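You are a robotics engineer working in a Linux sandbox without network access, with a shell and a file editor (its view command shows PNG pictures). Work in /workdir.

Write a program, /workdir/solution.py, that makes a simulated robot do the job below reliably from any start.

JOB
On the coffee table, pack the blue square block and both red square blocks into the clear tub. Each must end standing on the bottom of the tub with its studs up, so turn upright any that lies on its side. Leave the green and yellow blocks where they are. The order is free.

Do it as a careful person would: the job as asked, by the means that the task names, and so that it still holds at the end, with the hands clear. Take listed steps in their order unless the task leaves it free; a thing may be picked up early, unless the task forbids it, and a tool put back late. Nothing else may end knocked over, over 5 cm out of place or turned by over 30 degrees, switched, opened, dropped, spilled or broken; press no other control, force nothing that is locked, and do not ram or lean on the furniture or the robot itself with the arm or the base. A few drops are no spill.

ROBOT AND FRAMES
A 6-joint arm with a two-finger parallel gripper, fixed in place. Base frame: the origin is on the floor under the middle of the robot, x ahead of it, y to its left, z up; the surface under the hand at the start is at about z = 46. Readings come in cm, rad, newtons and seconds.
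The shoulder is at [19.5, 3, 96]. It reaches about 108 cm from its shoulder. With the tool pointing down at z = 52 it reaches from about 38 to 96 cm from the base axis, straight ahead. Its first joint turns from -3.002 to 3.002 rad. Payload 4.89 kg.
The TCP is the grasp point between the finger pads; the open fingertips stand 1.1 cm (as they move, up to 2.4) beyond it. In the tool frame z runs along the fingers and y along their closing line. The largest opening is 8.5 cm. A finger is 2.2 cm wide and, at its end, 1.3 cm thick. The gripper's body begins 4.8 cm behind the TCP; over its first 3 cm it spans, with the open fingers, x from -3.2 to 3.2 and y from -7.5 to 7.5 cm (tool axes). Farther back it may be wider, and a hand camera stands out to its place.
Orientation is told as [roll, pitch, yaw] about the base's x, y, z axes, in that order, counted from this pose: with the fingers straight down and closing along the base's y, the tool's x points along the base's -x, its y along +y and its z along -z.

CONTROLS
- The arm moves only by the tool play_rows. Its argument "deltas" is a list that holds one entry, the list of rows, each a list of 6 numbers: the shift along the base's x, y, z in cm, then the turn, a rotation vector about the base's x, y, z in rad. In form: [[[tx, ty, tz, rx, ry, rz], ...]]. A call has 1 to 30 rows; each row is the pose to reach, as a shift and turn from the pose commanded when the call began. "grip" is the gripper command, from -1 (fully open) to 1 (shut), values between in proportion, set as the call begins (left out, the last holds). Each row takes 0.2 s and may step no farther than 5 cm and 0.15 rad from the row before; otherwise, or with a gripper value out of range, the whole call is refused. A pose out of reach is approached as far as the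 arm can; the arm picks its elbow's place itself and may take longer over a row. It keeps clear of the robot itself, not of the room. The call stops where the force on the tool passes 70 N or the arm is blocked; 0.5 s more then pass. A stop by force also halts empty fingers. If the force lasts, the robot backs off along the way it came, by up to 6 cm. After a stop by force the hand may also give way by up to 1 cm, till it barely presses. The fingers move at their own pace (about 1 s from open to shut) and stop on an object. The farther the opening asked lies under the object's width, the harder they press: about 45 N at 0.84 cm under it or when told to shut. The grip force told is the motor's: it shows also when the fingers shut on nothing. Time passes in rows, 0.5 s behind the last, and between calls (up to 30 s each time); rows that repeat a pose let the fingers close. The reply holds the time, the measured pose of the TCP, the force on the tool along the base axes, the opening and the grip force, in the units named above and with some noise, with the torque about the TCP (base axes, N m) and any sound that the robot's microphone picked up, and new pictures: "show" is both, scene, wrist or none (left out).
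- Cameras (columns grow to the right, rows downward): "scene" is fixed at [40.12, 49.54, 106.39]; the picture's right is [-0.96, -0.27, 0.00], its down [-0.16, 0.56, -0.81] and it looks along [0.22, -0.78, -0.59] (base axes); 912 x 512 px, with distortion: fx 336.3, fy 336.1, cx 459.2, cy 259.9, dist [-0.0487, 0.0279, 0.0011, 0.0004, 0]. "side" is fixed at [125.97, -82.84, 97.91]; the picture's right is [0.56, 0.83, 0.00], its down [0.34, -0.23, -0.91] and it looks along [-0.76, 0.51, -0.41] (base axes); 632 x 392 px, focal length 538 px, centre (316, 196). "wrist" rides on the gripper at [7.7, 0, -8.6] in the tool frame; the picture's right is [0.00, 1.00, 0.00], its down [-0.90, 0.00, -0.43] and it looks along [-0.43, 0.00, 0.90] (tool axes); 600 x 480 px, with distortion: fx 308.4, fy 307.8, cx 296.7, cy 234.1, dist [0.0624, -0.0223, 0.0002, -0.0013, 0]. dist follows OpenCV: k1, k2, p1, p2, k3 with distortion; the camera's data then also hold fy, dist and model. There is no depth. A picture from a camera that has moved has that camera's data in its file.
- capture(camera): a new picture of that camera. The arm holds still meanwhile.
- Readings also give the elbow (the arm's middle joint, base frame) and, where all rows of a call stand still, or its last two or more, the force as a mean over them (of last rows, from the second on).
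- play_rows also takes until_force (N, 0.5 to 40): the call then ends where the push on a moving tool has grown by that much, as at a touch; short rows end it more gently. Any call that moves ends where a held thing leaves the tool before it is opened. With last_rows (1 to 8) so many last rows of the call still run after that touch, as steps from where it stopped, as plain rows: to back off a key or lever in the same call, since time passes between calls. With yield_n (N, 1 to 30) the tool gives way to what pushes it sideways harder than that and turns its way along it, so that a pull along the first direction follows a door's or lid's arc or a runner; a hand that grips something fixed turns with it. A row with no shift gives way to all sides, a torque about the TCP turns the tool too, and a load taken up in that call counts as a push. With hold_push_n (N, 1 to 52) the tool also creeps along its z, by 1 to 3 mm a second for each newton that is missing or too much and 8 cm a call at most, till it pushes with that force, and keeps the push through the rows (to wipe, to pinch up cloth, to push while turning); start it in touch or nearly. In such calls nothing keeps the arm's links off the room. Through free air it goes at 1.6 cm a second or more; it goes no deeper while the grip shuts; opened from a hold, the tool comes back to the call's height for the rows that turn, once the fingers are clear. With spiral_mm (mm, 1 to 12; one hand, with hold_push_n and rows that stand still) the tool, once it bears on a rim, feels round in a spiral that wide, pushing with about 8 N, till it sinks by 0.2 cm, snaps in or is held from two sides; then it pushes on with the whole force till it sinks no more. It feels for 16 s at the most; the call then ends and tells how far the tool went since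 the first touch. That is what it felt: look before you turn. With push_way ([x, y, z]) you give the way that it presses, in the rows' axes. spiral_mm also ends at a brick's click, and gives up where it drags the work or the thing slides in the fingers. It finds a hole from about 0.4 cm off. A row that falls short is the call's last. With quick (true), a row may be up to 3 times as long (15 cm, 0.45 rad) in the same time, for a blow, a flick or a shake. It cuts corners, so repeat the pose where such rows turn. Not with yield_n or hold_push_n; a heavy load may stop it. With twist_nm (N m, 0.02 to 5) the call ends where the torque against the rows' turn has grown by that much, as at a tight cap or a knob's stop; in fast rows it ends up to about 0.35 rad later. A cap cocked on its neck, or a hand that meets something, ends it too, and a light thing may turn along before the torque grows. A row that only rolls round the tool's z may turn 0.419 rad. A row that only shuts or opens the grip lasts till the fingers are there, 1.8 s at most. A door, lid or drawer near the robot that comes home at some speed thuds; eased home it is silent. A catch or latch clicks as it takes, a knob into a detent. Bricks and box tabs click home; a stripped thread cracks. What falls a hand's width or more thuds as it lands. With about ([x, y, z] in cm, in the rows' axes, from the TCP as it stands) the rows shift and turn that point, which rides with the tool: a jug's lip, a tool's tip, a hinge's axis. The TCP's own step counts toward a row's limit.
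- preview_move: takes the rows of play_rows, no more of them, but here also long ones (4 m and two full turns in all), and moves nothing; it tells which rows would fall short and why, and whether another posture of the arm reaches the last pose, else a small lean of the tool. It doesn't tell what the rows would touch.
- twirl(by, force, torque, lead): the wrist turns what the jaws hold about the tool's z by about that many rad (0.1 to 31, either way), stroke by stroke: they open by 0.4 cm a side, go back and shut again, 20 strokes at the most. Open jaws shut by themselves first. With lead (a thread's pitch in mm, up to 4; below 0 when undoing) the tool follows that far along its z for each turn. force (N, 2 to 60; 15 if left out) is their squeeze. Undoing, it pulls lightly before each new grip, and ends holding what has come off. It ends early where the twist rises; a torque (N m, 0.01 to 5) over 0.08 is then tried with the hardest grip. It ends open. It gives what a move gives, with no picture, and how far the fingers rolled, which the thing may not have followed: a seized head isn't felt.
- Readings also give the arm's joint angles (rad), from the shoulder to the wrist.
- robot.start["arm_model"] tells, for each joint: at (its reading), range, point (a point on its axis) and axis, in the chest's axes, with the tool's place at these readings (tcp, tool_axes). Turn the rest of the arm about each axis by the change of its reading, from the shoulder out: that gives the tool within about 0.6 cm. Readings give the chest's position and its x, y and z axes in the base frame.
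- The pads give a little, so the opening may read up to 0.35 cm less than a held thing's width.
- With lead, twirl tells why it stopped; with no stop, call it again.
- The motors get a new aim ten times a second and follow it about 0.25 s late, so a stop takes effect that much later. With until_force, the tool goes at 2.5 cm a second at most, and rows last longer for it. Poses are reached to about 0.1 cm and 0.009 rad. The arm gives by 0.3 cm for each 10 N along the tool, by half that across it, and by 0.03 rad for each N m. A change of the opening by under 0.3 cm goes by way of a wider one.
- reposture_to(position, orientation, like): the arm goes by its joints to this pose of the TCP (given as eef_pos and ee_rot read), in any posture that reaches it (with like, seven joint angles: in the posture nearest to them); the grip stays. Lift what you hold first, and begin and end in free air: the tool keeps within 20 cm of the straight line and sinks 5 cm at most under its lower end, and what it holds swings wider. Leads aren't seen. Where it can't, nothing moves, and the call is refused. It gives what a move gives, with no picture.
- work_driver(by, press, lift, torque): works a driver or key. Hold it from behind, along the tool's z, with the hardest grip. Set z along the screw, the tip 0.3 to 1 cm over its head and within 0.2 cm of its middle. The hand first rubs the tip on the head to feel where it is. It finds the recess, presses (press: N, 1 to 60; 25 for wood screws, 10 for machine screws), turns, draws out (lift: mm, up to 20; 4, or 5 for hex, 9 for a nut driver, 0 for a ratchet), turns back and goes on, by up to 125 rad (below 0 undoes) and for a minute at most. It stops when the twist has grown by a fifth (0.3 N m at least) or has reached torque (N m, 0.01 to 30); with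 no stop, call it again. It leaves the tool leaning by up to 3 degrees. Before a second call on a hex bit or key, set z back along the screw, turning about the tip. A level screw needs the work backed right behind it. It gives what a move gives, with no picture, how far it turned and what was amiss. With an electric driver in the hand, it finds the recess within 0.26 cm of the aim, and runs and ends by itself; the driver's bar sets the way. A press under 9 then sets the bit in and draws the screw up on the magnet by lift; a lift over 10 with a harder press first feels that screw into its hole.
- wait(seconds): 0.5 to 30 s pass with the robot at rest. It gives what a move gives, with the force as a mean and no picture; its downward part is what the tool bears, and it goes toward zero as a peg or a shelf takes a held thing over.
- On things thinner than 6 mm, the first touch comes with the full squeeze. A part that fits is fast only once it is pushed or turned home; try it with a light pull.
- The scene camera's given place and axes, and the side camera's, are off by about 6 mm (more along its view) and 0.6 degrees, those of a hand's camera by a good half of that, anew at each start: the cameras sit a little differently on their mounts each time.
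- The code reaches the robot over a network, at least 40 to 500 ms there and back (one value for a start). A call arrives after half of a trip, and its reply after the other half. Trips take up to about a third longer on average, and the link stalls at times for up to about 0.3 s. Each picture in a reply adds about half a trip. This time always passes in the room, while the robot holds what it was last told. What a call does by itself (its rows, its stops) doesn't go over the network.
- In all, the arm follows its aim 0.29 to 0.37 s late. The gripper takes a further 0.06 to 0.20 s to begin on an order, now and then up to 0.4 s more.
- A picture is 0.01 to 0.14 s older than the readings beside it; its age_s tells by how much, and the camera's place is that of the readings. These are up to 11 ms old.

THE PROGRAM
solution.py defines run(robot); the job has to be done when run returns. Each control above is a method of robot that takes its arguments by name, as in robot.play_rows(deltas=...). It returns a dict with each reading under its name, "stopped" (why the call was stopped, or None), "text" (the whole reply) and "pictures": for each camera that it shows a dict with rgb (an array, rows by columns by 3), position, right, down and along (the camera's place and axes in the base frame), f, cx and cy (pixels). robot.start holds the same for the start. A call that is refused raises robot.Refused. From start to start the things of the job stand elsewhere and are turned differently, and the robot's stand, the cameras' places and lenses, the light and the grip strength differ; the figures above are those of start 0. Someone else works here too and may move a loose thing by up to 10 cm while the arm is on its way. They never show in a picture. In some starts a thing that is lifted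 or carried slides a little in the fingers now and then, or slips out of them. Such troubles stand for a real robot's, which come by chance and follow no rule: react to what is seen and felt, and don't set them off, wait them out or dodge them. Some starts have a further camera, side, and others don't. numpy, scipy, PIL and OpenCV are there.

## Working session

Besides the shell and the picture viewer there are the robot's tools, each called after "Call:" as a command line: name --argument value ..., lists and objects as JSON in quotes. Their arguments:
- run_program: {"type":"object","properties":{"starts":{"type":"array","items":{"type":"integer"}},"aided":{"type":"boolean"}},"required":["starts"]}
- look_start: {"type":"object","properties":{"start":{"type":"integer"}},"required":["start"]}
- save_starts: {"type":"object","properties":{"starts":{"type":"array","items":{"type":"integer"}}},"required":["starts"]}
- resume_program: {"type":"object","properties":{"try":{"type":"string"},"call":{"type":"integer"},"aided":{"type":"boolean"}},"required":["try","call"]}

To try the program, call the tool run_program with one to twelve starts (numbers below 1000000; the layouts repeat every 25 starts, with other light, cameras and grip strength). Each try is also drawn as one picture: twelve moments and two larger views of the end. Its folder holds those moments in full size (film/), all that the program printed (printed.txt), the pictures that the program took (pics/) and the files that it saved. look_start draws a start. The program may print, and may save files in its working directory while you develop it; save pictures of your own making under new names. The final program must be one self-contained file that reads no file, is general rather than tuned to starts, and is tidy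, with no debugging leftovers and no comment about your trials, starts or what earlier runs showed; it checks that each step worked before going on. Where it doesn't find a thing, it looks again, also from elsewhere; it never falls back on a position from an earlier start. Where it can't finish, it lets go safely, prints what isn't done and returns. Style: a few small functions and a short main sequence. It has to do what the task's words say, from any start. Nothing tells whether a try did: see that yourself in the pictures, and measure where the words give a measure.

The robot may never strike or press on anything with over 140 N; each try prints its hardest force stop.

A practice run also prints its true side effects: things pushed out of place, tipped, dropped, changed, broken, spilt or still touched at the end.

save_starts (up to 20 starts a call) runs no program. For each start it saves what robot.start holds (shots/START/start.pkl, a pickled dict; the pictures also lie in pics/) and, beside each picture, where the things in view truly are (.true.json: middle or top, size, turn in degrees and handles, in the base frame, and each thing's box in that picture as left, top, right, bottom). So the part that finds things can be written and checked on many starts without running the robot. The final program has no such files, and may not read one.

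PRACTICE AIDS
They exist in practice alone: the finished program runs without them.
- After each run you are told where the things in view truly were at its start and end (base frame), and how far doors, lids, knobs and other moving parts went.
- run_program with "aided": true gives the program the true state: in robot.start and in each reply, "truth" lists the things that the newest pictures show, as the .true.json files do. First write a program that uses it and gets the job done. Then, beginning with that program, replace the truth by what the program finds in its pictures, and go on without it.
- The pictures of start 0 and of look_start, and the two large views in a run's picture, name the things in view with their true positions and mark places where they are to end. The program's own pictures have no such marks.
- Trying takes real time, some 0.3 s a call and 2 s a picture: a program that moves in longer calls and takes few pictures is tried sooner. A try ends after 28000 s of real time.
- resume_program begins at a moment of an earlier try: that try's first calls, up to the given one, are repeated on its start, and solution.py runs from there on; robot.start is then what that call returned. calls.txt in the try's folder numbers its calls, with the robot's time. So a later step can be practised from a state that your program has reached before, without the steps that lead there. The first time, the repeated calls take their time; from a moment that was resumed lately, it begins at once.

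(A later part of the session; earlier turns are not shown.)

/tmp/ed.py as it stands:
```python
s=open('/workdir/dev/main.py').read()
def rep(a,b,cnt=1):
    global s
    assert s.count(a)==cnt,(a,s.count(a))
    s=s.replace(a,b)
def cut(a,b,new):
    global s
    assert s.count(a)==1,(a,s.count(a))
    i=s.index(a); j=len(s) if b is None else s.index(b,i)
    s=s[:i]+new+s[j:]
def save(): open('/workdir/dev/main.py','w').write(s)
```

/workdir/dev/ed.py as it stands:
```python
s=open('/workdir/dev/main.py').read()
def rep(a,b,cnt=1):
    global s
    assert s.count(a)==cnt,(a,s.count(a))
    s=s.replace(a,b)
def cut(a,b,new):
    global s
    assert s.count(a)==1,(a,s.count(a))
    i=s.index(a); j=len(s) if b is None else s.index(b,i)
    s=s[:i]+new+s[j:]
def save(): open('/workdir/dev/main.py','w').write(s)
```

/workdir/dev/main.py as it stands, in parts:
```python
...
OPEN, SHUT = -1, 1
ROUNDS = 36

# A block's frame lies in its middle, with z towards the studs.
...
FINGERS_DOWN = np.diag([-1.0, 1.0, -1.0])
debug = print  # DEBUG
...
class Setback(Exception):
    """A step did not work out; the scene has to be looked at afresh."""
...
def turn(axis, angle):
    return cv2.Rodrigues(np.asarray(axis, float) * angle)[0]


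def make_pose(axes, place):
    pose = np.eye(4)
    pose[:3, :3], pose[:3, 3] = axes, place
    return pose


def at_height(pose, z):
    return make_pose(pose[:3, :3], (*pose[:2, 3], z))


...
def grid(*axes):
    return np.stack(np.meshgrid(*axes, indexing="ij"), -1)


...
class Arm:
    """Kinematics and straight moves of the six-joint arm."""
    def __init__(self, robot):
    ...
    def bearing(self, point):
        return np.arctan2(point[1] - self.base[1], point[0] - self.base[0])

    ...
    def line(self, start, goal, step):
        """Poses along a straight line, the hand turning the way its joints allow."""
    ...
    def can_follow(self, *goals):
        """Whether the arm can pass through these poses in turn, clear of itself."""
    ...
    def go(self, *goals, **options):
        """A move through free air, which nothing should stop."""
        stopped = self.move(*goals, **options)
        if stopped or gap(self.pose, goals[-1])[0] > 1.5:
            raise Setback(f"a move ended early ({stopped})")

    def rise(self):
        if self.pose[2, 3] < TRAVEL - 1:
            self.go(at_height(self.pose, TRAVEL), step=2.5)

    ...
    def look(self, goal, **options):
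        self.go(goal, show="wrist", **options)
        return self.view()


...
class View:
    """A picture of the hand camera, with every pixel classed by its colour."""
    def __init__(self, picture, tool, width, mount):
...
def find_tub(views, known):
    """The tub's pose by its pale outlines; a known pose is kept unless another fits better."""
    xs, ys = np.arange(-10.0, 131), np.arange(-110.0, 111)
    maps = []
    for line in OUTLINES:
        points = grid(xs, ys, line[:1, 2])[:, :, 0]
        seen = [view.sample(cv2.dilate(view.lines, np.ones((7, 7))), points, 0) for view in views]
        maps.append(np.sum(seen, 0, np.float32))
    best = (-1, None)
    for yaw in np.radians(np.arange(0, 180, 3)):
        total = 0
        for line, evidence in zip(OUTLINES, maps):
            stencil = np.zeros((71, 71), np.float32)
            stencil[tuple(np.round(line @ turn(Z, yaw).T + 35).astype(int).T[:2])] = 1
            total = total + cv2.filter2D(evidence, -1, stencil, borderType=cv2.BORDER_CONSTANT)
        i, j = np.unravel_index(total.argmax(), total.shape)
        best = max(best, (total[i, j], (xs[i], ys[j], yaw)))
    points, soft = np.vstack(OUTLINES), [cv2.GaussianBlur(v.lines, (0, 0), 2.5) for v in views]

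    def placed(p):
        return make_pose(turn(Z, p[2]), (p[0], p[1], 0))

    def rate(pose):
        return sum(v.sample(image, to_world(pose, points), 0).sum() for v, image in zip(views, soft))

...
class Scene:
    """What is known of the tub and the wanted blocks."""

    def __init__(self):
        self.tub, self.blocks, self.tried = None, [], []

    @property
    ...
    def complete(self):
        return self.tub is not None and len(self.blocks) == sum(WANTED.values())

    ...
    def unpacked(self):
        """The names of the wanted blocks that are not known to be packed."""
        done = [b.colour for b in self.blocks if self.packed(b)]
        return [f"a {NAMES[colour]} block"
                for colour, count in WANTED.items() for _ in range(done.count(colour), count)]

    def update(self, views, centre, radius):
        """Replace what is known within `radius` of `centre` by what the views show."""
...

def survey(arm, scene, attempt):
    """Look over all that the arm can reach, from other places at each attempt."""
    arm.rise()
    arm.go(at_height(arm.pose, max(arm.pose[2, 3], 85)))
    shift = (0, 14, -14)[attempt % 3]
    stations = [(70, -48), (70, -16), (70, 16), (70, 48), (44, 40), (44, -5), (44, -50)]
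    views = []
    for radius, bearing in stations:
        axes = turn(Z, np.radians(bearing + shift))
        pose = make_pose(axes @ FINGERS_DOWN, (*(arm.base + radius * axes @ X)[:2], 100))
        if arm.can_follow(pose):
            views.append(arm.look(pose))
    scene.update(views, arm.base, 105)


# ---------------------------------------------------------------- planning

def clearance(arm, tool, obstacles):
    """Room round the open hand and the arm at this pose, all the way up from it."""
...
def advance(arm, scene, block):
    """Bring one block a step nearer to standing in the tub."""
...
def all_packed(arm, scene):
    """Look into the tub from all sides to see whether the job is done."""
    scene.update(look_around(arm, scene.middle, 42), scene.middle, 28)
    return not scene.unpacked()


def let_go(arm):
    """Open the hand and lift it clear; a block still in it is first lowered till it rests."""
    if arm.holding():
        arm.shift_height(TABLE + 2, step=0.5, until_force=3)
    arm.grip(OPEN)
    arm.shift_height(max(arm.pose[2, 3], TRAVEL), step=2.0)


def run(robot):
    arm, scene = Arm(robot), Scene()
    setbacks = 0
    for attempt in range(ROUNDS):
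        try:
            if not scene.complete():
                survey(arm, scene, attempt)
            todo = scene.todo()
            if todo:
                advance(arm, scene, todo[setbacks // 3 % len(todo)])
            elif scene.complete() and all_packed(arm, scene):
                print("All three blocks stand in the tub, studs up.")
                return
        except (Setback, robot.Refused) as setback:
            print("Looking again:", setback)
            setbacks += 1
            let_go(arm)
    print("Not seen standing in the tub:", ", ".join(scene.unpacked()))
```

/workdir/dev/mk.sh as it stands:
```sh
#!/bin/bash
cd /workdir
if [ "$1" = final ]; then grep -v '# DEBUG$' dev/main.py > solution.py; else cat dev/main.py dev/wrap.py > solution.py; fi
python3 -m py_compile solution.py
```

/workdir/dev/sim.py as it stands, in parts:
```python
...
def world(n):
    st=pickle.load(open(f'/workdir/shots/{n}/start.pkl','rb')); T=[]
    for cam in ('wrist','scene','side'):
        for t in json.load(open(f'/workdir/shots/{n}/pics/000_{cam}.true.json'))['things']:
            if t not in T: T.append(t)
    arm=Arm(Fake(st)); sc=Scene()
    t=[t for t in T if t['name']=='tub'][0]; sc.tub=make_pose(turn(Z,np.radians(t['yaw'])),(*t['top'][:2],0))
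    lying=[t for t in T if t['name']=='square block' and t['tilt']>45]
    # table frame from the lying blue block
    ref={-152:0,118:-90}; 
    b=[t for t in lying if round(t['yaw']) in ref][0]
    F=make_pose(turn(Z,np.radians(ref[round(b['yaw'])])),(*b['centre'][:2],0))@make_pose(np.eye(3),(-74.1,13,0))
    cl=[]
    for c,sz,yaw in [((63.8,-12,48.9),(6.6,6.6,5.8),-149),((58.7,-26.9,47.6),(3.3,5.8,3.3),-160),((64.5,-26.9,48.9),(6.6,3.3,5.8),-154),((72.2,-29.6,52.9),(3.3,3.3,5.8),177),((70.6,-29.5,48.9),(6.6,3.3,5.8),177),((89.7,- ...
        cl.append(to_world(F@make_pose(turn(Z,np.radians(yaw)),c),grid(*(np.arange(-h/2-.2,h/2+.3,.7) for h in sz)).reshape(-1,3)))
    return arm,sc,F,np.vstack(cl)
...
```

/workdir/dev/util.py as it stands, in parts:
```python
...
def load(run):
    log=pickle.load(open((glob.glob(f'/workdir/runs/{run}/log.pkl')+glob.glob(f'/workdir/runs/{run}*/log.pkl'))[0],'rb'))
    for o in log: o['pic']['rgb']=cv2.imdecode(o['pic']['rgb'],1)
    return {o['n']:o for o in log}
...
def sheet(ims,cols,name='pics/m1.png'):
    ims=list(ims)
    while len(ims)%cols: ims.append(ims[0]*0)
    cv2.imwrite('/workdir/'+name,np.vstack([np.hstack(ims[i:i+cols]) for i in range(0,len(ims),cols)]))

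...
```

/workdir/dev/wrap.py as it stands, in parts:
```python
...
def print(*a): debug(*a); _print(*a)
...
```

```bash
cd /workdir/dev; cat > t15.py <<'EOF'
from util import *
import json
for n in list(range(25))+[46,71,96,121]:
    st=pickle.load(open(f'/workdir/shots/{n}/start.pkl','rb')); T=[]
    for cam in st['pictures']:
        for t in json.load(open(f'/workdir/shots/{n}/pics/000_{cam}.true.json'))['things']:
            if t not in T: T.append(t)
    class F: start=st
    a=Arm(F); 
    def pol(p): return (round(np.degrees(a.bearing(p))), round(np.hypot(*(np.array(p)-a.base)[:2])))
    tub=[t for t in T if t['name']=='tub']
    sq=[t for t in T if t['name']=='square block']
    print(n,'base',a.base.round(1),'hand',pol(st['eef_pos']),round(st['eef_pos'][2]),np.round(st['ee_rot'],1),'q',np.round(st['joint angles'],1),'tub',[pol(t['top']) for t in tub],[t['top'][2] for t in tub],'sq',sorted({pol(t['centre']) for t in sq}), list(st['pictures']))
print(st['arm_model']['range'])
EOF
python3 t15.py
```

```text
0 base [ 6.  0. 96.] hand (-64, 58) 71 [0. 0. 0.] q [-1.4  0.7  0.   1.9  2.6  1.6 -1.4] tub [(-48, 60)] [46.4] sq [(-19, 89), (-8, 72), (8, 62)] ['scene', 'wrist', 'side']
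1 base [ 6.  0. 96.] hand (-26, 51) 72 [ 0. -0.  0.] q [-0.7  0.6  0.   2.2  2.7  1.6 -0.7] tub [(-53, 60)] [46.4] sq [(-22, 87), (-12, 59), (-11, 69), (5, 53)] ['scene', 'wrist', 'side']
2 base [ 6.  0. 96.] hand (-54, 46) 75 [0. 0. 0.] q [-1.2  0.4  0.   2.3  2.7  1.6 -1.2] tub [(-48, 60)] [46.4] sq [(-19, 89), (-8, 72), (7, 64)] ['scene', 'wrist', 'side']
3 base [ 6.  0. 96.] hand (22, 50) 80 [0. 0. 0.] q [0.1 0.4 0.  2.1 2.5 1.6 0.1] tub [(-52, 60)] [46.4] sq [(-22, 87), (-12, 59), (-11, 69), (2, 47)] ['scene', 'wrist', 'side']
4 base [ 6.  0. 96.] hand (-2, 55) 71 [0. 0. 0.] q [-0.3  0.7  0.   2.   2.7  1.6 -0.3] tub [(-50, 63)] [46.4] sq [(-20, 93), (-10, 66), (-10, 76), (1, 69)] ['scene', 'wrist', 'side']
5 base [ 6.  0. 96.] hand (-2, 44) 76 [0. 0. 0.] q [-0.3  0.4  0.   2.3  2.7  1.6 -0.3] tub [(-53, 55)] [46.4] sq [(-20, 82), (-9, 55), (-8, 65), (-2, 36)] ['scene', 'wrist', 'side']
6 base [ 6.  0. 96.] hand (-17, 45) 76 [0. 0. 0.] q [-0.6  0.4  0.   2.3  2.7  1.6 -0.6] tub [(-53, 60)] [46.4] sq [(-22, 87), (-12, 59), (-11, 69), (7, 53)] ['scene', 'wrist', 'side']
7 base [ 6.  0. 96.] hand (-53, 60) 80 [0. 0. 0.] q [-1.1  0.5  0.   1.9  2.4  1.6 -1.1] tub [(-53, 60)] [46.4] sq [(-22, 87), (-11, 69), (9, 56)] ['scene', 'wrist', 'side']
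8 base [ 6.  0. 96.] hand (-26, 40) 78 [0. 0. 0.] q [-0.8  0.2  0.   2.4  2.7  1.6 -0.8] tub [(10, 51)] [46.4] sq [(-52, 60), (-36, 75), (-22, 86), (-7, 89)] ['scene', 'wrist', 'side']
9 base [ 6. -0. 96.] hand (-52, 46) 74 [0. 0. 0.] q [-1.2  0.5  0.   2.3  2.7  1.6 -1.2] tub [(-53, 65)] [46.4] sq [(-22, 87), (-18, 47), (-11, 69)] ['scene', 'wrist', 'side']
10 base [ 6.  0. 96.] hand (-68, 50) 78 [0. 0. 0.] q [-1.5  0.4  0.   2.2  2.6  1.6 -1.5] tub [(-53, 60)] [46.4] sq [(-22, 87), (-11, 69), (-3, 46)] ['scene', 'wrist', 'side']
11 base [ 6.  0. 96.] hand (-11, 49) 76 [0. 0. 0.] q [-0.5  0.4  0.   2.2  2.6  1.6 -0.5] tub [(-52, 60)] [46.4] sq [(-22, 87), (-13, 83), (-12, 59), (-11, 69)] ['scene', 'wrist', 'side']
12 base [ 6.  0. 96.] hand (-28, 51) 80 [0. 0. 0.] q [-0.8  0.4  0.   2.1  2.5  1.6 -0.8] tub [(-52, 60)] [46.4] sq [(-22, 87), (-12, 59), (-11, 69), (2, 52)] ['scene', 'wrist', 'side']
13 base [ 6.  0. 96.] hand (-61, 45) 74 [0. 0. 0.] q [-1.4  0.4  0.   2.3  2.7  1.6 -1.4] tub [(-43, 60)] [46.4] sq [(-16, 91), (-5, 75), (4, 58)] ['scene', 'wrist', 'side']
14 base [ 6.  0. 96.] hand (-16, 42) 81 [0. 0. 0.] q [-0.6  0.2  0.   2.4  2.6  1.6 -0.6] tub [(-48, 60)] [46.4] sq [(-19, 89), (-8, 62), (-8, 72), (7, 62)] ['scene', 'wrist', 'side']
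15 base [ 6.  0. 96.] hand (-46, 43) 74 [0. 0. 0.] q [-1.1  0.4  0.   2.4  2.8  1.6 -1.1] tub [(-48, 60)] [46.4] sq [(-19, 89), (-8, 72), (2, 45)] ['scene', 'wrist', 'side']
16 base [ 6.  0. 96.] hand (-63, 46) 73 [0. 0. 0.] q [-1.4  0.5  0.   2.3  2.8  1.6 -1.4] tub [(-53, 60)] [46.4] sq [(-22, 87), (-11, 69), (10, 49)] ['scene', 'wrist', 'side']
17 base [ 6.  0. 96.] hand (0, 51) 81 [0. 0. 0.] q [-0.3  0.4  0.   2.1  2.5  1.6 -0.3] tub [(-53, 55)] [46.4] sq [(-20, 82), (-9, 55), (-8, 65), (14, 53)] ['scene', 'wrist', 'side']
18 base [ 6.  0. 96.] hand (-52, 60) 71 [0. 0. 0.] q [-1.1  0.7  0.   1.9  2.6  1.6 -1.1] tub [(-49, 59)] [46.4] sq [(-19, 89), (-8, 72), (7, 63)] ['scene', 'wrist', 'side']
19 base [ 6.  0. 96.] hand (-48, 44) 77 [0. 0. 0.] q [-1.1  0.3  0.   2.3  2.7  1.6 -1.1] tub [(-43, 60)] [46.4] sq [(-16, 91), (-5, 75), (3, 54)] ['scene', 'wrist', 'side']
20 base [ 6.  0. 96.] hand (-3, 39) 77 [0. 0. 0.] q [-0.4  0.3  0.   2.5  2.7  1.6 -0.4] tub [(-48, 60)] [46.4] sq [(-19, 89), (-8, 62), (-8, 72), (13, 54)] ['scene', 'wrist', 'side']
21 base [ 6.  0. 96.] hand (97, 56) 72 [0. 0. 0.] q [1.5 0.6 0.  2.  2.6 1.6 1.5] tub [(98, 53)] [46.4] sq [(60, 77), (73, 90), (80, 88), (90, 93)] ['scene', 'wrist', 'side']
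22 base [ 6.  0. 96.] hand (9, 38) 72 [0. 0. 0.] q [-0.2  0.4  0.   2.5  2.9  1.6 -0.2] tub [(-53, 60)] [46.4] sq [(-22, 87), (-12, 59), (-11, 69), (2, 50)] ['scene', 'wrist', 'side']
23 base [ 6. -0. 96.] hand (-46, 45) 76 [0. 0. 0.] q [-1.1  0.4  0.   2.3  2.7  1.6 -1.1] tub [(-48, 60)] [46.4] sq [(-19, 89), (-8, 72), (12, 53)] ['scene', 'wrist', 'side']
24 base [ 6.  0. 96.] hand (-64, 44) 79 [0. 0. 0.] q [-1.4  0.3  0.   2.3  2.6  1.6 -1.4] tub [(-53, 60)] [46.4] sq [(-22, 87), (-11, 69), (10, 55)] ['scene', 'wrist', 'side']
46 base [ 6. -0. 96.] hand (111, 50) 74 [0. 0. 0.] q [1.7 0.5 0.  2.2 2.7 1.6 1.7] tub [(98, 53)] [46.4] sq [(61, 77), (73, 90), (90, 93)] ['scene', 'wrist', 'side']
71 base [ 6.  0. 96.] hand (116, 66) 74 [0. 0. 0.] q [1.8 0.7 0.  1.7 2.4 1.6 1.8] tub [(98, 53)] [46.4] sq [(61, 77), (73, 90), (90, 93)] ['scene', 'wrist', 'side']
96 base [ 6. -0. 96.] hand (59, 58) 72 [0. 0. 0.] q [0.8 0.7 0.  1.9 2.6 1.6 0.8] tub [(98, 53)] [46.4] sq [(46, 59), (61, 77), (73, 90), (90, 93)] ['scene', 'wrist', 'side']
121 base [ 6.  0. 96.] hand (63, 47) 72 [0. 0. 0.] q [0.8 0.5 0.  2.3 2.8 1.6 0.8] tub [(98, 53)] [46.4] sq [(46, 59), (61, 77), (73, 90), (90, 93)] ['scene', 'wrist', 'side']
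[[-2.96706, 2.96706], [-1.65806, 1.95477], [0.0, 0.0], [0.03491, 2.86234], [-1.15192, 4.76475], [-2.96706, 2.96706], [-3.05433, 3.05433]]
```

Call:
look_start --start 21

```text
t: 0.0
eef_pos: [-0.91, 55.54, 72.49]
ee_rot: [0.0, 0.0, 0.0]
ft_force: [0.1, -0.7, 0.0]
ft_torque: [-0.04, -0.01, 0.02]
width: 8.52
grip_force: 0.1
joint angles: [1.452, 0.62, 0.0, 1.997, 2.616, 1.571, 1.452]
elbow: [8.24, 24.89, 130.53]
chest position: [-0.01, 0.0, 96.0]
chest axes: [[1.0, 0.0002, 0.0], [-0.0002, 1.0, 0.0], [0.0, 0.0, 1.0]]
pictures: runs/015_start21/pics/000_scene.png, runs/015_start21/pics/000_wrist.png, runs/015_start21/pics/000_side.png
```

View /workdir/runs/015_start21/pics/000_side.png

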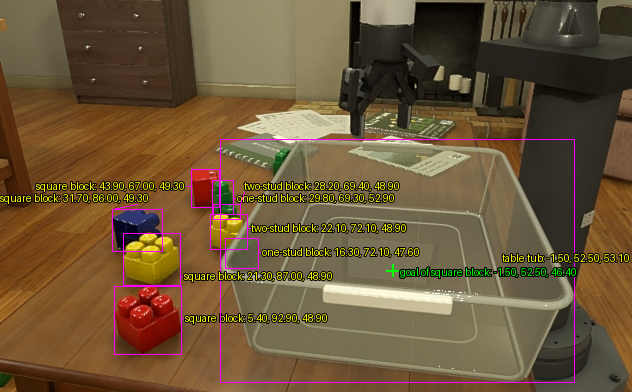

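View /workdir/runs/015_start21/pics/000_scene.png

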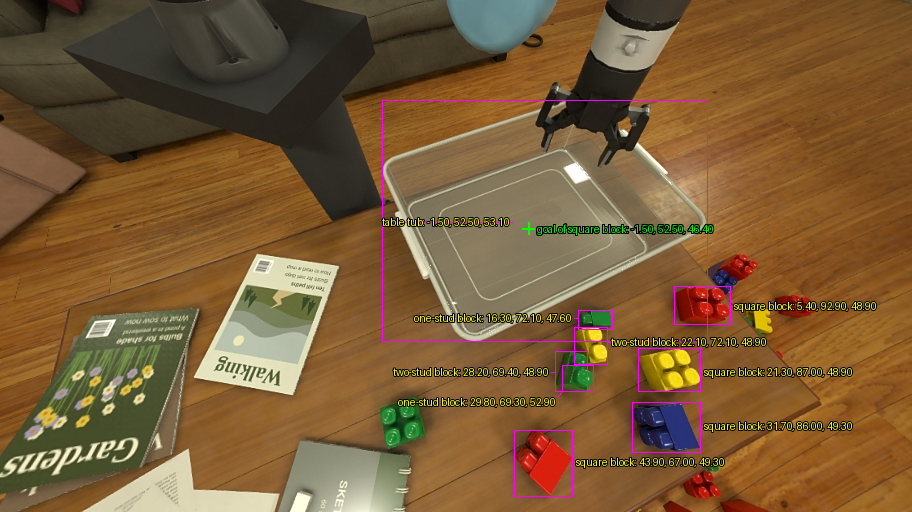

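```bash
cd /workdir/dev; cat > t16.py <<'EOF'
from util import *
import json
for n in list(range(25))+[46,71,96,121,33,58,83,108]:
    st=pickle.load(open(f'/workdir/shots/{n}/start.pkl','rb')); T=[]
    for cam in st['pictures']:
        for t in json.load(open(f'/workdir/shots/{n}/pics/000_{cam}.true.json'))['things']:
            if t not in T: T.append(t)
    class F: start=st
    a=Arm(F); 
    def pol(p): return (round(np.degrees(a.bearing(p))), round(np.hypot(*(np.array(p)-a.base)[:2])))
    tub=[t for t in T if t['name']=='tub']
    sq=[t for t in T if t['name']=='square block']
    out=[]
    for cam in ('scene','side'):
        c=st['pictures'][cam]; p,d=np.array(c['position']),np.array(c['along']); aim=p+d*(46-p[2])/d[2]
        out.append((cam,pol(p),round(p[2]),'aim',pol(aim)))
    seen=[t['name'][:3] for t in json.load(open(f'/workdir/shots/{n}/pics/000_scene.true.json'))['things'] if t['name'] in ('tub','square block')]
    print(n,'hand',pol(st['eef_pos']),'tub',[pol(t['top']) for t in tub],'sq',sorted({pol(t['centre'])[0] for t in sq}),out,len(seen))
EOF
python3 t16.py
```

```text
0 hand (-64, 58) tub [(-48, 60)] sq [-19, -8, 8] [('scene', (55, 60), 106, 'aim', (-29, 65)), ('side', (-35, 146), 98, 'aim', (-38, 29))] 4
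1 hand (-26, 51) tub [(-53, 60)] sq [-22, -12, -11, 5] [('scene', (55, 60), 106, 'aim', (-45, 78)), ('side', (86, 60), 90, 'aim', (-49, 86))] 5
2 hand (-54, 46) tub [(-48, 60)] sq [-19, -8, 7] [('scene', (76, 67), 122, 'aim', (7, 51)), ('side', (76, 62), 103, 'aim', (-41, 74))] 4
3 hand (22, 50) tub [(-52, 60)] sq [-22, -12, -11, 2] [('scene', (-76, 67), 122, 'aim', (-24, 36)), ('side', (-56, 168), 116, 'aim', (-21, 45))] 5
4 hand (-2, 55) tub [(-50, 63)] sq [-20, -10, 1] [('scene', (76, 67), 122, 'aim', (139, 7)), ('side', (-50, 148), 91, 'aim', (-23, 48))] 5
5 hand (-2, 44) tub [(-53, 55)] sq [-20, -9, -8, -2] [('scene', (56, 60), 122, 'aim', (-34, 57)), ('side', (61, 82), 88, 'aim', (-63, 84))] 5
6 hand (-17, 45) tub [(-53, 60)] sq [-22, -12, -11, 7] [('scene', (-91, 65), 122, 'aim', (-45, 94)), ('side', (65, 76), 90, 'aim', (-51, 75))] 5
7 hand (-53, 60) tub [(-53, 60)] sq [-22, -11, 9] [('scene', (62, 73), 106, 'aim', (-39, 24)), ('side', (-63, 172), 95, 'aim', (-9, 41))] 4
8 hand (-26, 40) tub [(10, 51)] sq [-52, -36, -22, -7] [('scene', (-62, 73), 122, 'aim', (-4, 74)), ('side', (-96, 62), 99, 'aim', (9, 80))] 5
9 hand (-52, 46) tub [(-53, 65)] sq [-22, -18, -11] [('scene', (56, 60), 107, 'aim', (-118, 105)), ('side', (15, 114), 99, 'aim', (-56, 53))] 4
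10 hand (-68, 50) tub [(-53, 60)] sq [-22, -11, -3] [('scene', (62, 73), 106, 'aim', (-79, 69)), ('side', (54, 81), 92, 'aim', (-56, 78))] 4
11 hand (-11, 49) tub [(-52, 60)] sq [-22, -13, -12, -11] [('scene', (-76, 67), 122, 'aim', (-29, 111)), ('side', (31, 96), 95, 'aim', (-55, 73))] 5
12 hand (-28, 51) tub [(-52, 60)] sq [-22, -12, -11, 2] [('scene', (-76, 67), 122, 'aim', (-42, 40)), ('side', (-53, 139), 96, 'aim', (-27, 49))] 5
13 hand (-61, 45) tub [(-43, 60)] sq [-16, -5, 4] [('scene', (55, 60), 122, 'aim', (-19, 71)), ('side', (-45, 144), 86, 'aim', (-11, 38))] 4
14 hand (-16, 42) tub [(-48, 60)] sq [-19, -8, 7] [('scene', (72, 52), 106, 'aim', (-55, 74)), ('side', (52, 124), 108, 'aim', (-45, 67))] 5
15 hand (-46, 43) tub [(-48, 60)] sq [-19, -8, 2] [('scene', (62, 73), 106, 'aim', (5, 69)), ('side', (49, 93), 91, 'aim', (-59, 74))] 4
16 hand (-63, 46) tub [(-53, 60)] sq [-22, -11, 10] [('scene', (62, 73), 106, 'aim', (-2, 66)), ('side', (79, 71), 85, 'aim', (-53, 86))] 4
17 hand (0, 51) tub [(-53, 55)] sq [-20, -9, -8, 14] [('scene', (55, 60), 106, 'aim', (-24, 71)), ('side', (73, 78), 88, 'aim', (-52, 72))] 5
18 hand (-52, 60) tub [(-49, 59)] sq [-19, -8, 7] [('scene', (72, 52), 106, 'aim', (-8, 70)), ('side', (58, 79), 97, 'aim', (-44, 69))] 4
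19 hand (-48, 44) tub [(-43, 60)] sq [-16, -5, 3] [('scene', (76, 66), 107, 'aim', (-73, 135)), ('side', (-53, 137), 94, 'aim', (-18, 55))] 4
20 hand (-3, 39) tub [(-48, 60)] sq [-19, -8, 13] [('scene', (72, 52), 106, 'aim', (-87, 26)), ('side', (-44, 178), 93, 'aim', (2, 17))] 5
21 hand (97, 56) tub [(98, 53)] sq [60, 73, 80, 90] [('scene', (56, 60), 106, 'aim', (80, 40)), ('side', (121, 125), 95, 'aim', (59, 53))] 5
22 hand (9, 38) tub [(-53, 60)] sq [-22, -12, -11, 2] [('scene', (-56, 60), 122, 'aim', (-33, 58)), ('side', (30, 101), 98, 'aim', (-54, 55))] 5
23 hand (-46, 45) tub [(-48, 60)] sq [-19, -8, 12] [('scene', (76, 66), 122, 'aim', (-82, 42)), ('side', (-58, 131), 105, 'aim', (-26, 56))] 4
24 hand (-64, 44) tub [(-53, 60)] sq [-22, -11, 10] [('scene', (56, 60), 106, 'aim', (-85, 28)), ('side', (76, 68), 100, 'aim', (-46, 67))] 4
46 hand (111, 50) tub [(98, 53)] sq [61, 73, 90] [('scene', (63, 73), 122, 'aim', (89, 50)), ('side', (31, 103), 90, 'aim', (110, 69))] 4
71 hand (116, 66) tub [(98, 53)] sq [61, 73, 90] [('scene', (63, 73), 122, 'aim', (93, 54)), ('side', (72, 137), 99, 'aim', (87, 50))] 4
96 hand (59, 58) tub [(98, 53)] sq [46, 61, 73, 90] [('scene', (62, 73), 106, 'aim', (76, 57)), ('side', (113, 135), 84, 'aim', (46, 48))] 5
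121 hand (63, 47) tub [(98, 53)] sq [46, 61, 73, 90] [('scene', (63, 73), 106, 'aim', (81, 69)), ('side', (137, 143), 108, 'aim', (49, 62))] 5
33 hand (-37, 53) tub [(10, 51)] sq [-52, -36, -22, -7] [('scene', (91, 50), 122, 'aim', (-95, 23)), ('side', (37, 148), 110, 'aim', (-37, 49))] 5
58 hand (-27, 50) tub [(10, 51)] sq [-52, -36, -22, -7] [('scene', (72, 52), 122, 'aim', (12, 83)), ('side', (-74, 88), 94, 'aim', (11, 66))] 5
83 hand (-46, 60) tub [(10, 51)] sq [-52, -36, -22, -7] [('scene', (72, 52), 122, 'aim', (-29, 32)), ('side', (32, 120), 89, 'aim', (-36, 51))] 5
108 hand (-20, 56) tub [(10, 51)] sq [-52, -36, -22, -15, -7] [('scene', (-62, 73), 122, 'aim', (-38, 98)), ('side', (37, 113), 98, 'aim', (-32, 52))] 6
```

```bash
cd /workdir/dev; cat > t17.py <<'EOF'
from util import *
ims=[]
for n in (3,7,20,21,121,71,33,8):
    st=pickle.load(open(f'/workdir/shots/{n}/start.pkl','rb'))
    for cam in ('side','scene'):
        im=cv2.resize(st['pictures'][cam]['rgb'][...,::-1],(480,290)).copy(); cv2.putText(im,f"{n} {cam} {np.round(st['pictures']['scene']['position'])}",(5,20),0,.6,(0,255,255),2); ims.append(im)
sheet(ims,4)
EOF
python3 t17.py
```

```text
(no output)
```

View /workdir/pics/m1.png

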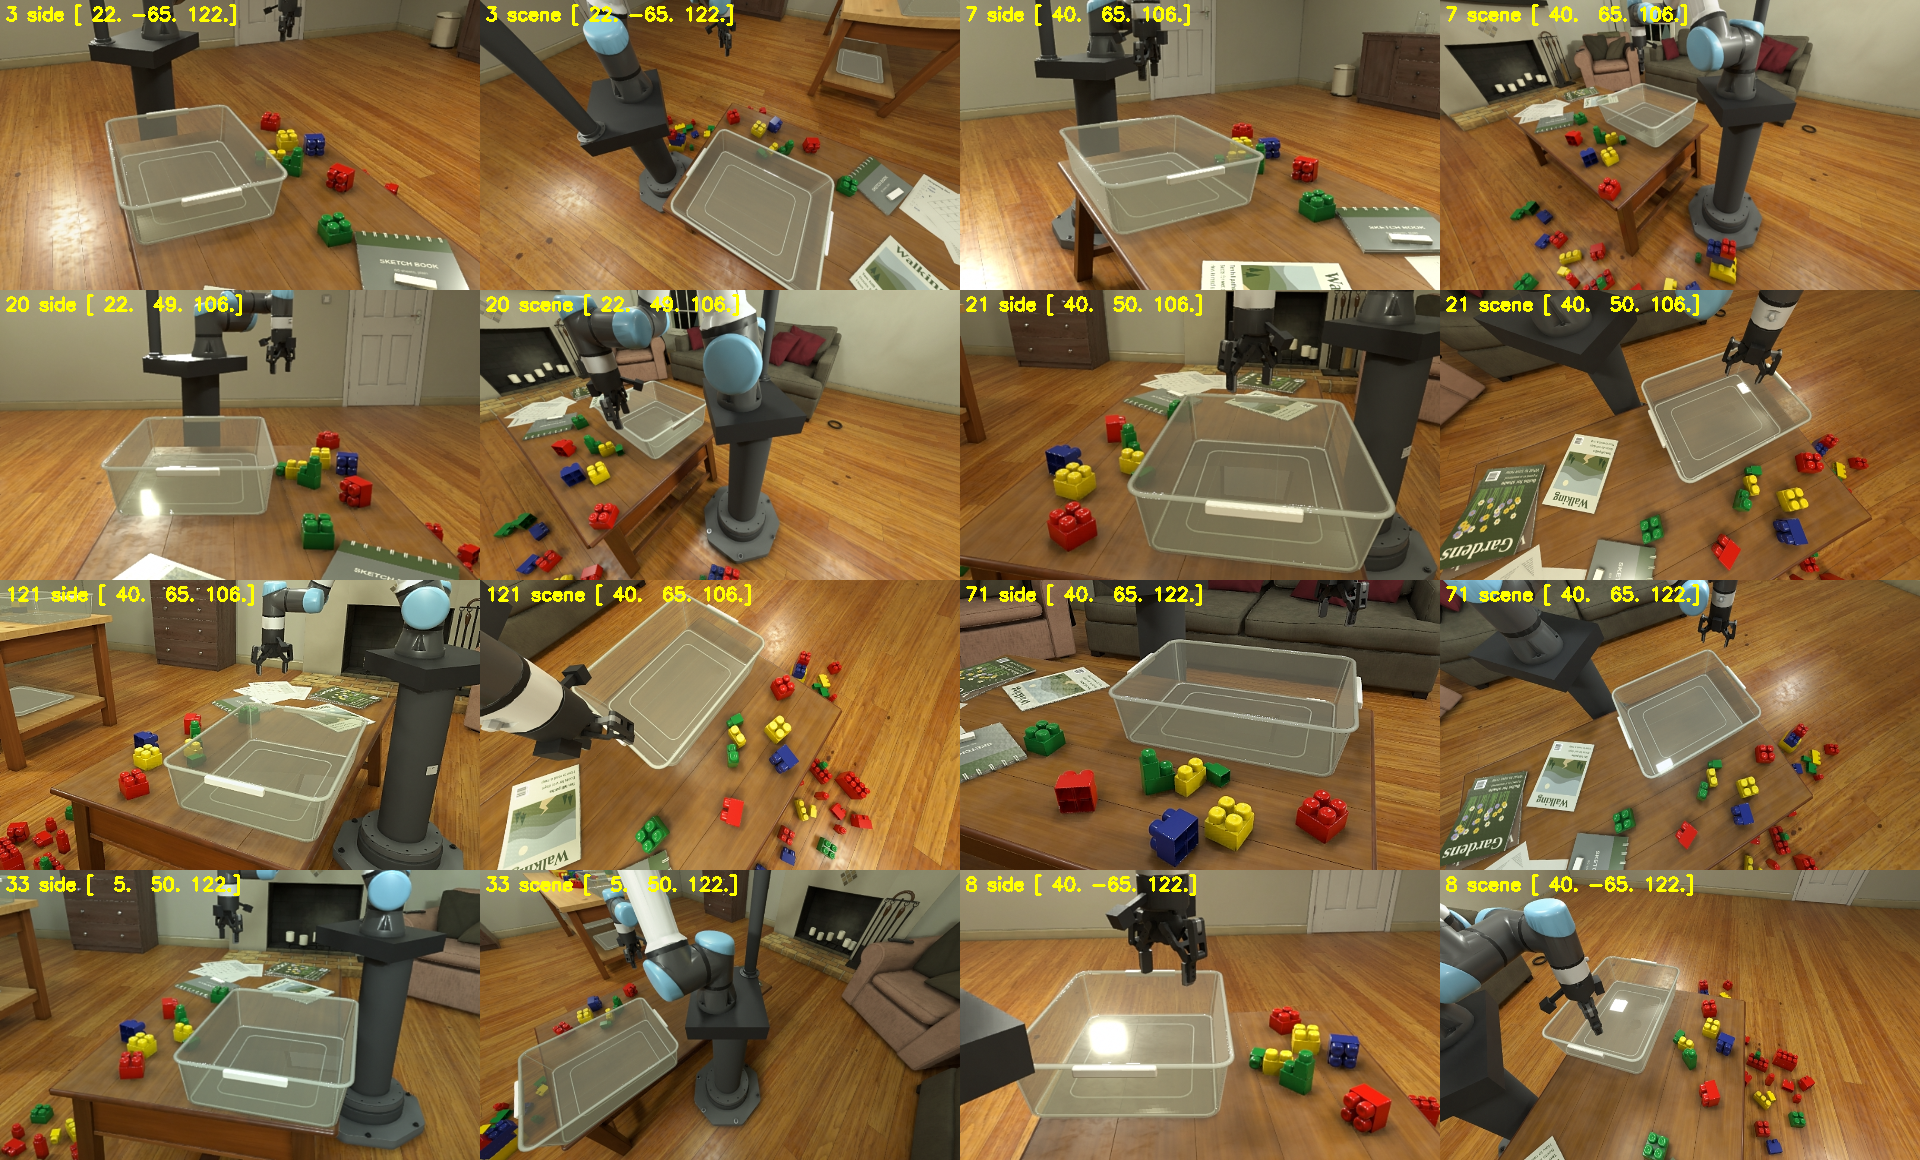

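```bash
cd /workdir; cp dev/main.py dev/main_v5.py; cat > /tmp/e2.py <<'EOF'
exec(open('/workdir/dev/ed.py').read())
rep('''ROUNDS = 36
''','''ROUNDS, WIDENINGS = 36, 5
''')
rep('''    xs, ys = np.arange(-10.0, 131), np.arange(-110.0, 111)
    maps = []
''','''    span, maps = np.arange(-110.0, 111), []
''')
rep("grid(xs, ys, line[:1, 2])","grid(span, span, line[:1, 2])")
rep("(xs[i], ys[j], yaw)","(span[i], span[j], yaw)")
rep('''    def __init__(self):
        self.tub, self.blocks, self.tried = None, [], []
''','''    def __init__(self, start):
        self.tub, self.blocks, self.tried = None, [], []
        self.landmarks = [start]  # where the hand began, and where surveys have found things
        self.misses = 0  # surveys in a row that did not find everything
''')
cut('def survey(arm, scene, attempt):','''

# ---------------------------------------------------------------- planning''','''def survey(arm, scene):
    """Look over the sector round the landmarks; after a miss, more widely and from other places."""
    arm.rise()
    arm.go(at_height(arm.pose, max(arm.pose[2, 3], 85)))
    bearings = [arm.bearing(point) for point in scene.landmarks]
    middle, widening = (min(bearings) + max(bearings)) / 2, min(scene.misses, WIDENINGS)
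    spread, count = np.radians(64 + 15 * widening), 2 + (widening + 1) // 2
    outer = np.linspace(0, spread, count + 1)
    stations = [*product([70], outer[1:]), *product([44], np.linspace(spread, -spread, 2 * count)),
                *product([70], -outer[::-1])]
    views = []
    for radius, offset in stations:
        axes = turn(Z, middle + offset)
        pose = make_pose(axes @ FINGERS_DOWN, (*(arm.base + radius * axes @ X)[:2], 100))
        if arm.can_follow(pose):
            views.append(arm.look(pose))
    if len(views) < 2:
        raise Setback("the table cannot be seen from two sides")
    scene.update(views, arm.base, 105)
    scene.landmarks += [pose[:3, 3] for pose in (scene.tub, *(b.pose for b in scene.blocks)) if pose is not None]
    scene.misses = 0 if scene.complete() else scene.misses + 1
    debug("   survey", round(np.degrees(middle)), len(views), "of", len(stations), "misses", scene.misses)  # DEBUG
''')
cut('def run(robot):',None,'''def run(robot):
    arm = Arm(robot)
    scene, setbacks = Scene(arm.pose[:3, 3]), 0
    for _ in range(ROUNDS):
        try:
            if not scene.complete():
                survey(arm, scene)
            todo = scene.todo()
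            if todo:
                advance(arm, scene, todo[setbacks // 3 % len(todo)])
            elif scene.complete() and all_packed(arm, scene):
                print("All three blocks stand in the tub, studs up.")
                return
            elif scene.misses > WIDENINGS:
                break
        except (Setback, robot.Refused) as setback:
            print("Looking again:", setback)
            setbacks += 1
            let_go(arm)
    print("Not seen standing in the tub:", ", ".join(scene.unpacked()))
''')
rep('''    scene.landmarks += [pose[:3, 3] for pose in (scene.tub, *(b.pose for b in scene.blocks)) if pose is not None]
''','''    found = [scene.tub] + [block.pose for block in scene.blocks]
    scene.landmarks += [pose[:3, 3] for pose in found if pose is not None]
''')
save()
EOF
python3 /tmp/e2.py; sed -i 's/sc=Scene()/sc=Scene(np.zeros(3))/' dev/sim.py; cd dev; cat > t18.py <<'EOF'
from util import *
import json
main.debug=lambda *a: print(*a)
def pics(run):
    out=[]
    for f in sorted(glob.glob(f'/workdir/runs/{run}/pics/*_wrist.json')):
        p=json.load(open(f)); p['rgb']=cv2.imread(f[:-5]+'.png')[...,::-1].copy()
        r,d,a=(np.array(p[k]) for k in ('right','down','along'))
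        loc=np.array([[0,1,0],[-.9,0,-.43],[-.43,0,.9]]); loc/=np.linalg.norm(loc,axis=1)[:,None]
        R=np.array([r,d,a]).T@loc
        out.append((f[-14:-11],p,make_pose(R,np.array(p['position'])-R@(7.7,0,-8.6))))
    return out
if __name__=='__main__':
    P=pics('013_start21')[1:]
    print([(n,round(np.degrees(np.arctan2(t[1,3],t[0,3]-6)))) for n,p,t in P[:21]])
    for i,j in ((0,6),(6,13),(13,20),(0,3),(0,2),(1,5)):
        V=[View(p,t,8.5,np.zeros(2)) for n,p,t in P[i:j]]; sc=Scene(np.zeros(3)); t0=time.time(); sc.update(V,np.array([6,0,96.]),105)
        print(i,j,sc.tub is not None,[(b.colour,b.pose[:3,3].round(1)) for b in sc.blocks],round(time.time()-t0,1))
EOF
python3 t18.py
```

```text
[('005', -16), ('007', 16), ('010', 48), ('012', 40), ('015', -5), ('017', -50), ('021', -34), ('024', -2), ('026', 30), ('029', 62), ('031', 54), ('034', 9), ('036', -36), ('040', -62), ('043', -30), ('045', 2), ('048', 34), ('050', 26), ('053', -19), ('055', -64), ('059', -48)]
   tub [79.1  14.65] 0.5 295 1767 False
   fit blue [31.67 85.67 49.3 ] [ 0.44 -0.9   0.  ] 0.951 [0.3  0.01] margin 1.5 free 0.4 [-0.04  0.01 -0.04]
   fit red [44.  67.  49.3] [-0.33 -0.94  0.  ] 0.93 [0.27 0.21] margin 1.8 free 0.7 [-0.11  0.06  0.06]
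0 6 False [(2, array([31.7, 85.7, 49.3])), (1, array([44. , 67. , 49.3]))] 3.1
   tub [79.09 14.53] 0.4 286 1826 False
   fit red [44.07 66.95 49.3 ] [-0.36 -0.93  0.  ] 0.943 [0.21 0.28] margin 3.5 free 0.2 [-0.02  0.04 -0.01]
   fit red [ 5.45 92.66 48.9 ] [0. 0. 1.] 0.945 [0.1  0.02] margin 3.3 free 0.4 [0.02 0.03 0.05]
6 13 False [(1, array([ 5.5, 92.7, 48.9])), (1, array([44.1, 66.9, 49.3]))] 3.1
   tub [69.47  9.02] -1.5 279 1653 False
   fit red [44.25 67.46 49.3 ] [0.28 0.96 0.  ] 0.923 [0.17 0.16] margin 0.1 free 0.8 [0.02 0.07 0.06]
13 20 False [(1, array([44.2, 67.5, 49.3]))] 2.7
   tub [79.12 14.52] 180.4 156 936 False
0 3 False [] 1.3
   tub [79.16 14.56] 180.1 132 733 False
0 2 False [] 1.1
   tub [75.24 14.18] 93.9 228 1256 False
   fit blue [31.67 85.67 49.3 ] [ 0.44 -0.9   0.  ] 0.951 [0.3  0.01] margin 1.5 free 0.4 [-0.04  0.01 -0.04]
   fit red [44.  67.  49.3] [-0.33 -0.94  0.  ] 0.93 [0.27 0.21] margin 1.8 free 0.7 [-0.11  0.06  0.06]
1 5 False [(2, array([31.7, 85.7, 49.3])), (1, array([44. , 67. , 49.3]))] 3.0
```

```bash
cd /workdir; dev/mk.sh; cat dev/brief.py
```

```text
import sys,re
for d in sys.argv[1:]:
    print('==',d); line=''
    for l in open(f'/workdir/runs/{d}/debug.txt'):
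        l=l.strip()
        if 'true slide' in l:
            v=[float(x) for x in re.findall(r'-?\d+\.?\d*',l)]
            line+=f' | [{v[0]:.0f}] true {v[1]:.1f},{v[3]:.1f} t{v[4]:.0f}/{v[5]:.0f}'
        elif l.startswith('held'):
            v=[float(x) for x in re.findall(r'-?\d+\.\d*(?:e-?\d+)?',l)]; line+=f' est {v[0]:.1f},{v[2]:.1f},{v[3]*57.3:.0f}'
        elif l.startswith('grip'):
            print(line); m=re.search(r'room (\S+) up \[(.*?)\] lean (\d+) axial (\S+)',l); line=f'G room {m[1]} up {round(float(m[2].split()[2]))} lean {m[3]} ax {abs(float(m[4])):.0f}'
        elif 'fit error' in l: line+=' from '+l.split('tilt')[1].strip()
        elif l.startswith('goal'): line+=' goal '+str(round(float(re.findall(r'\[(.*?)\]',l)[1].split()[2])))
        elif l.startswith('route'): line+=' R'+'/'.join(l.split()[1:3])
        elif l.startswith('touch'): line+=' touch '+l.split()[2]
        elif l.startswith('Looking') or 'heard' in l or 'preview' in l: line+=' !! '+l[:90].replace('Looking again: ','')
    print(line)
```

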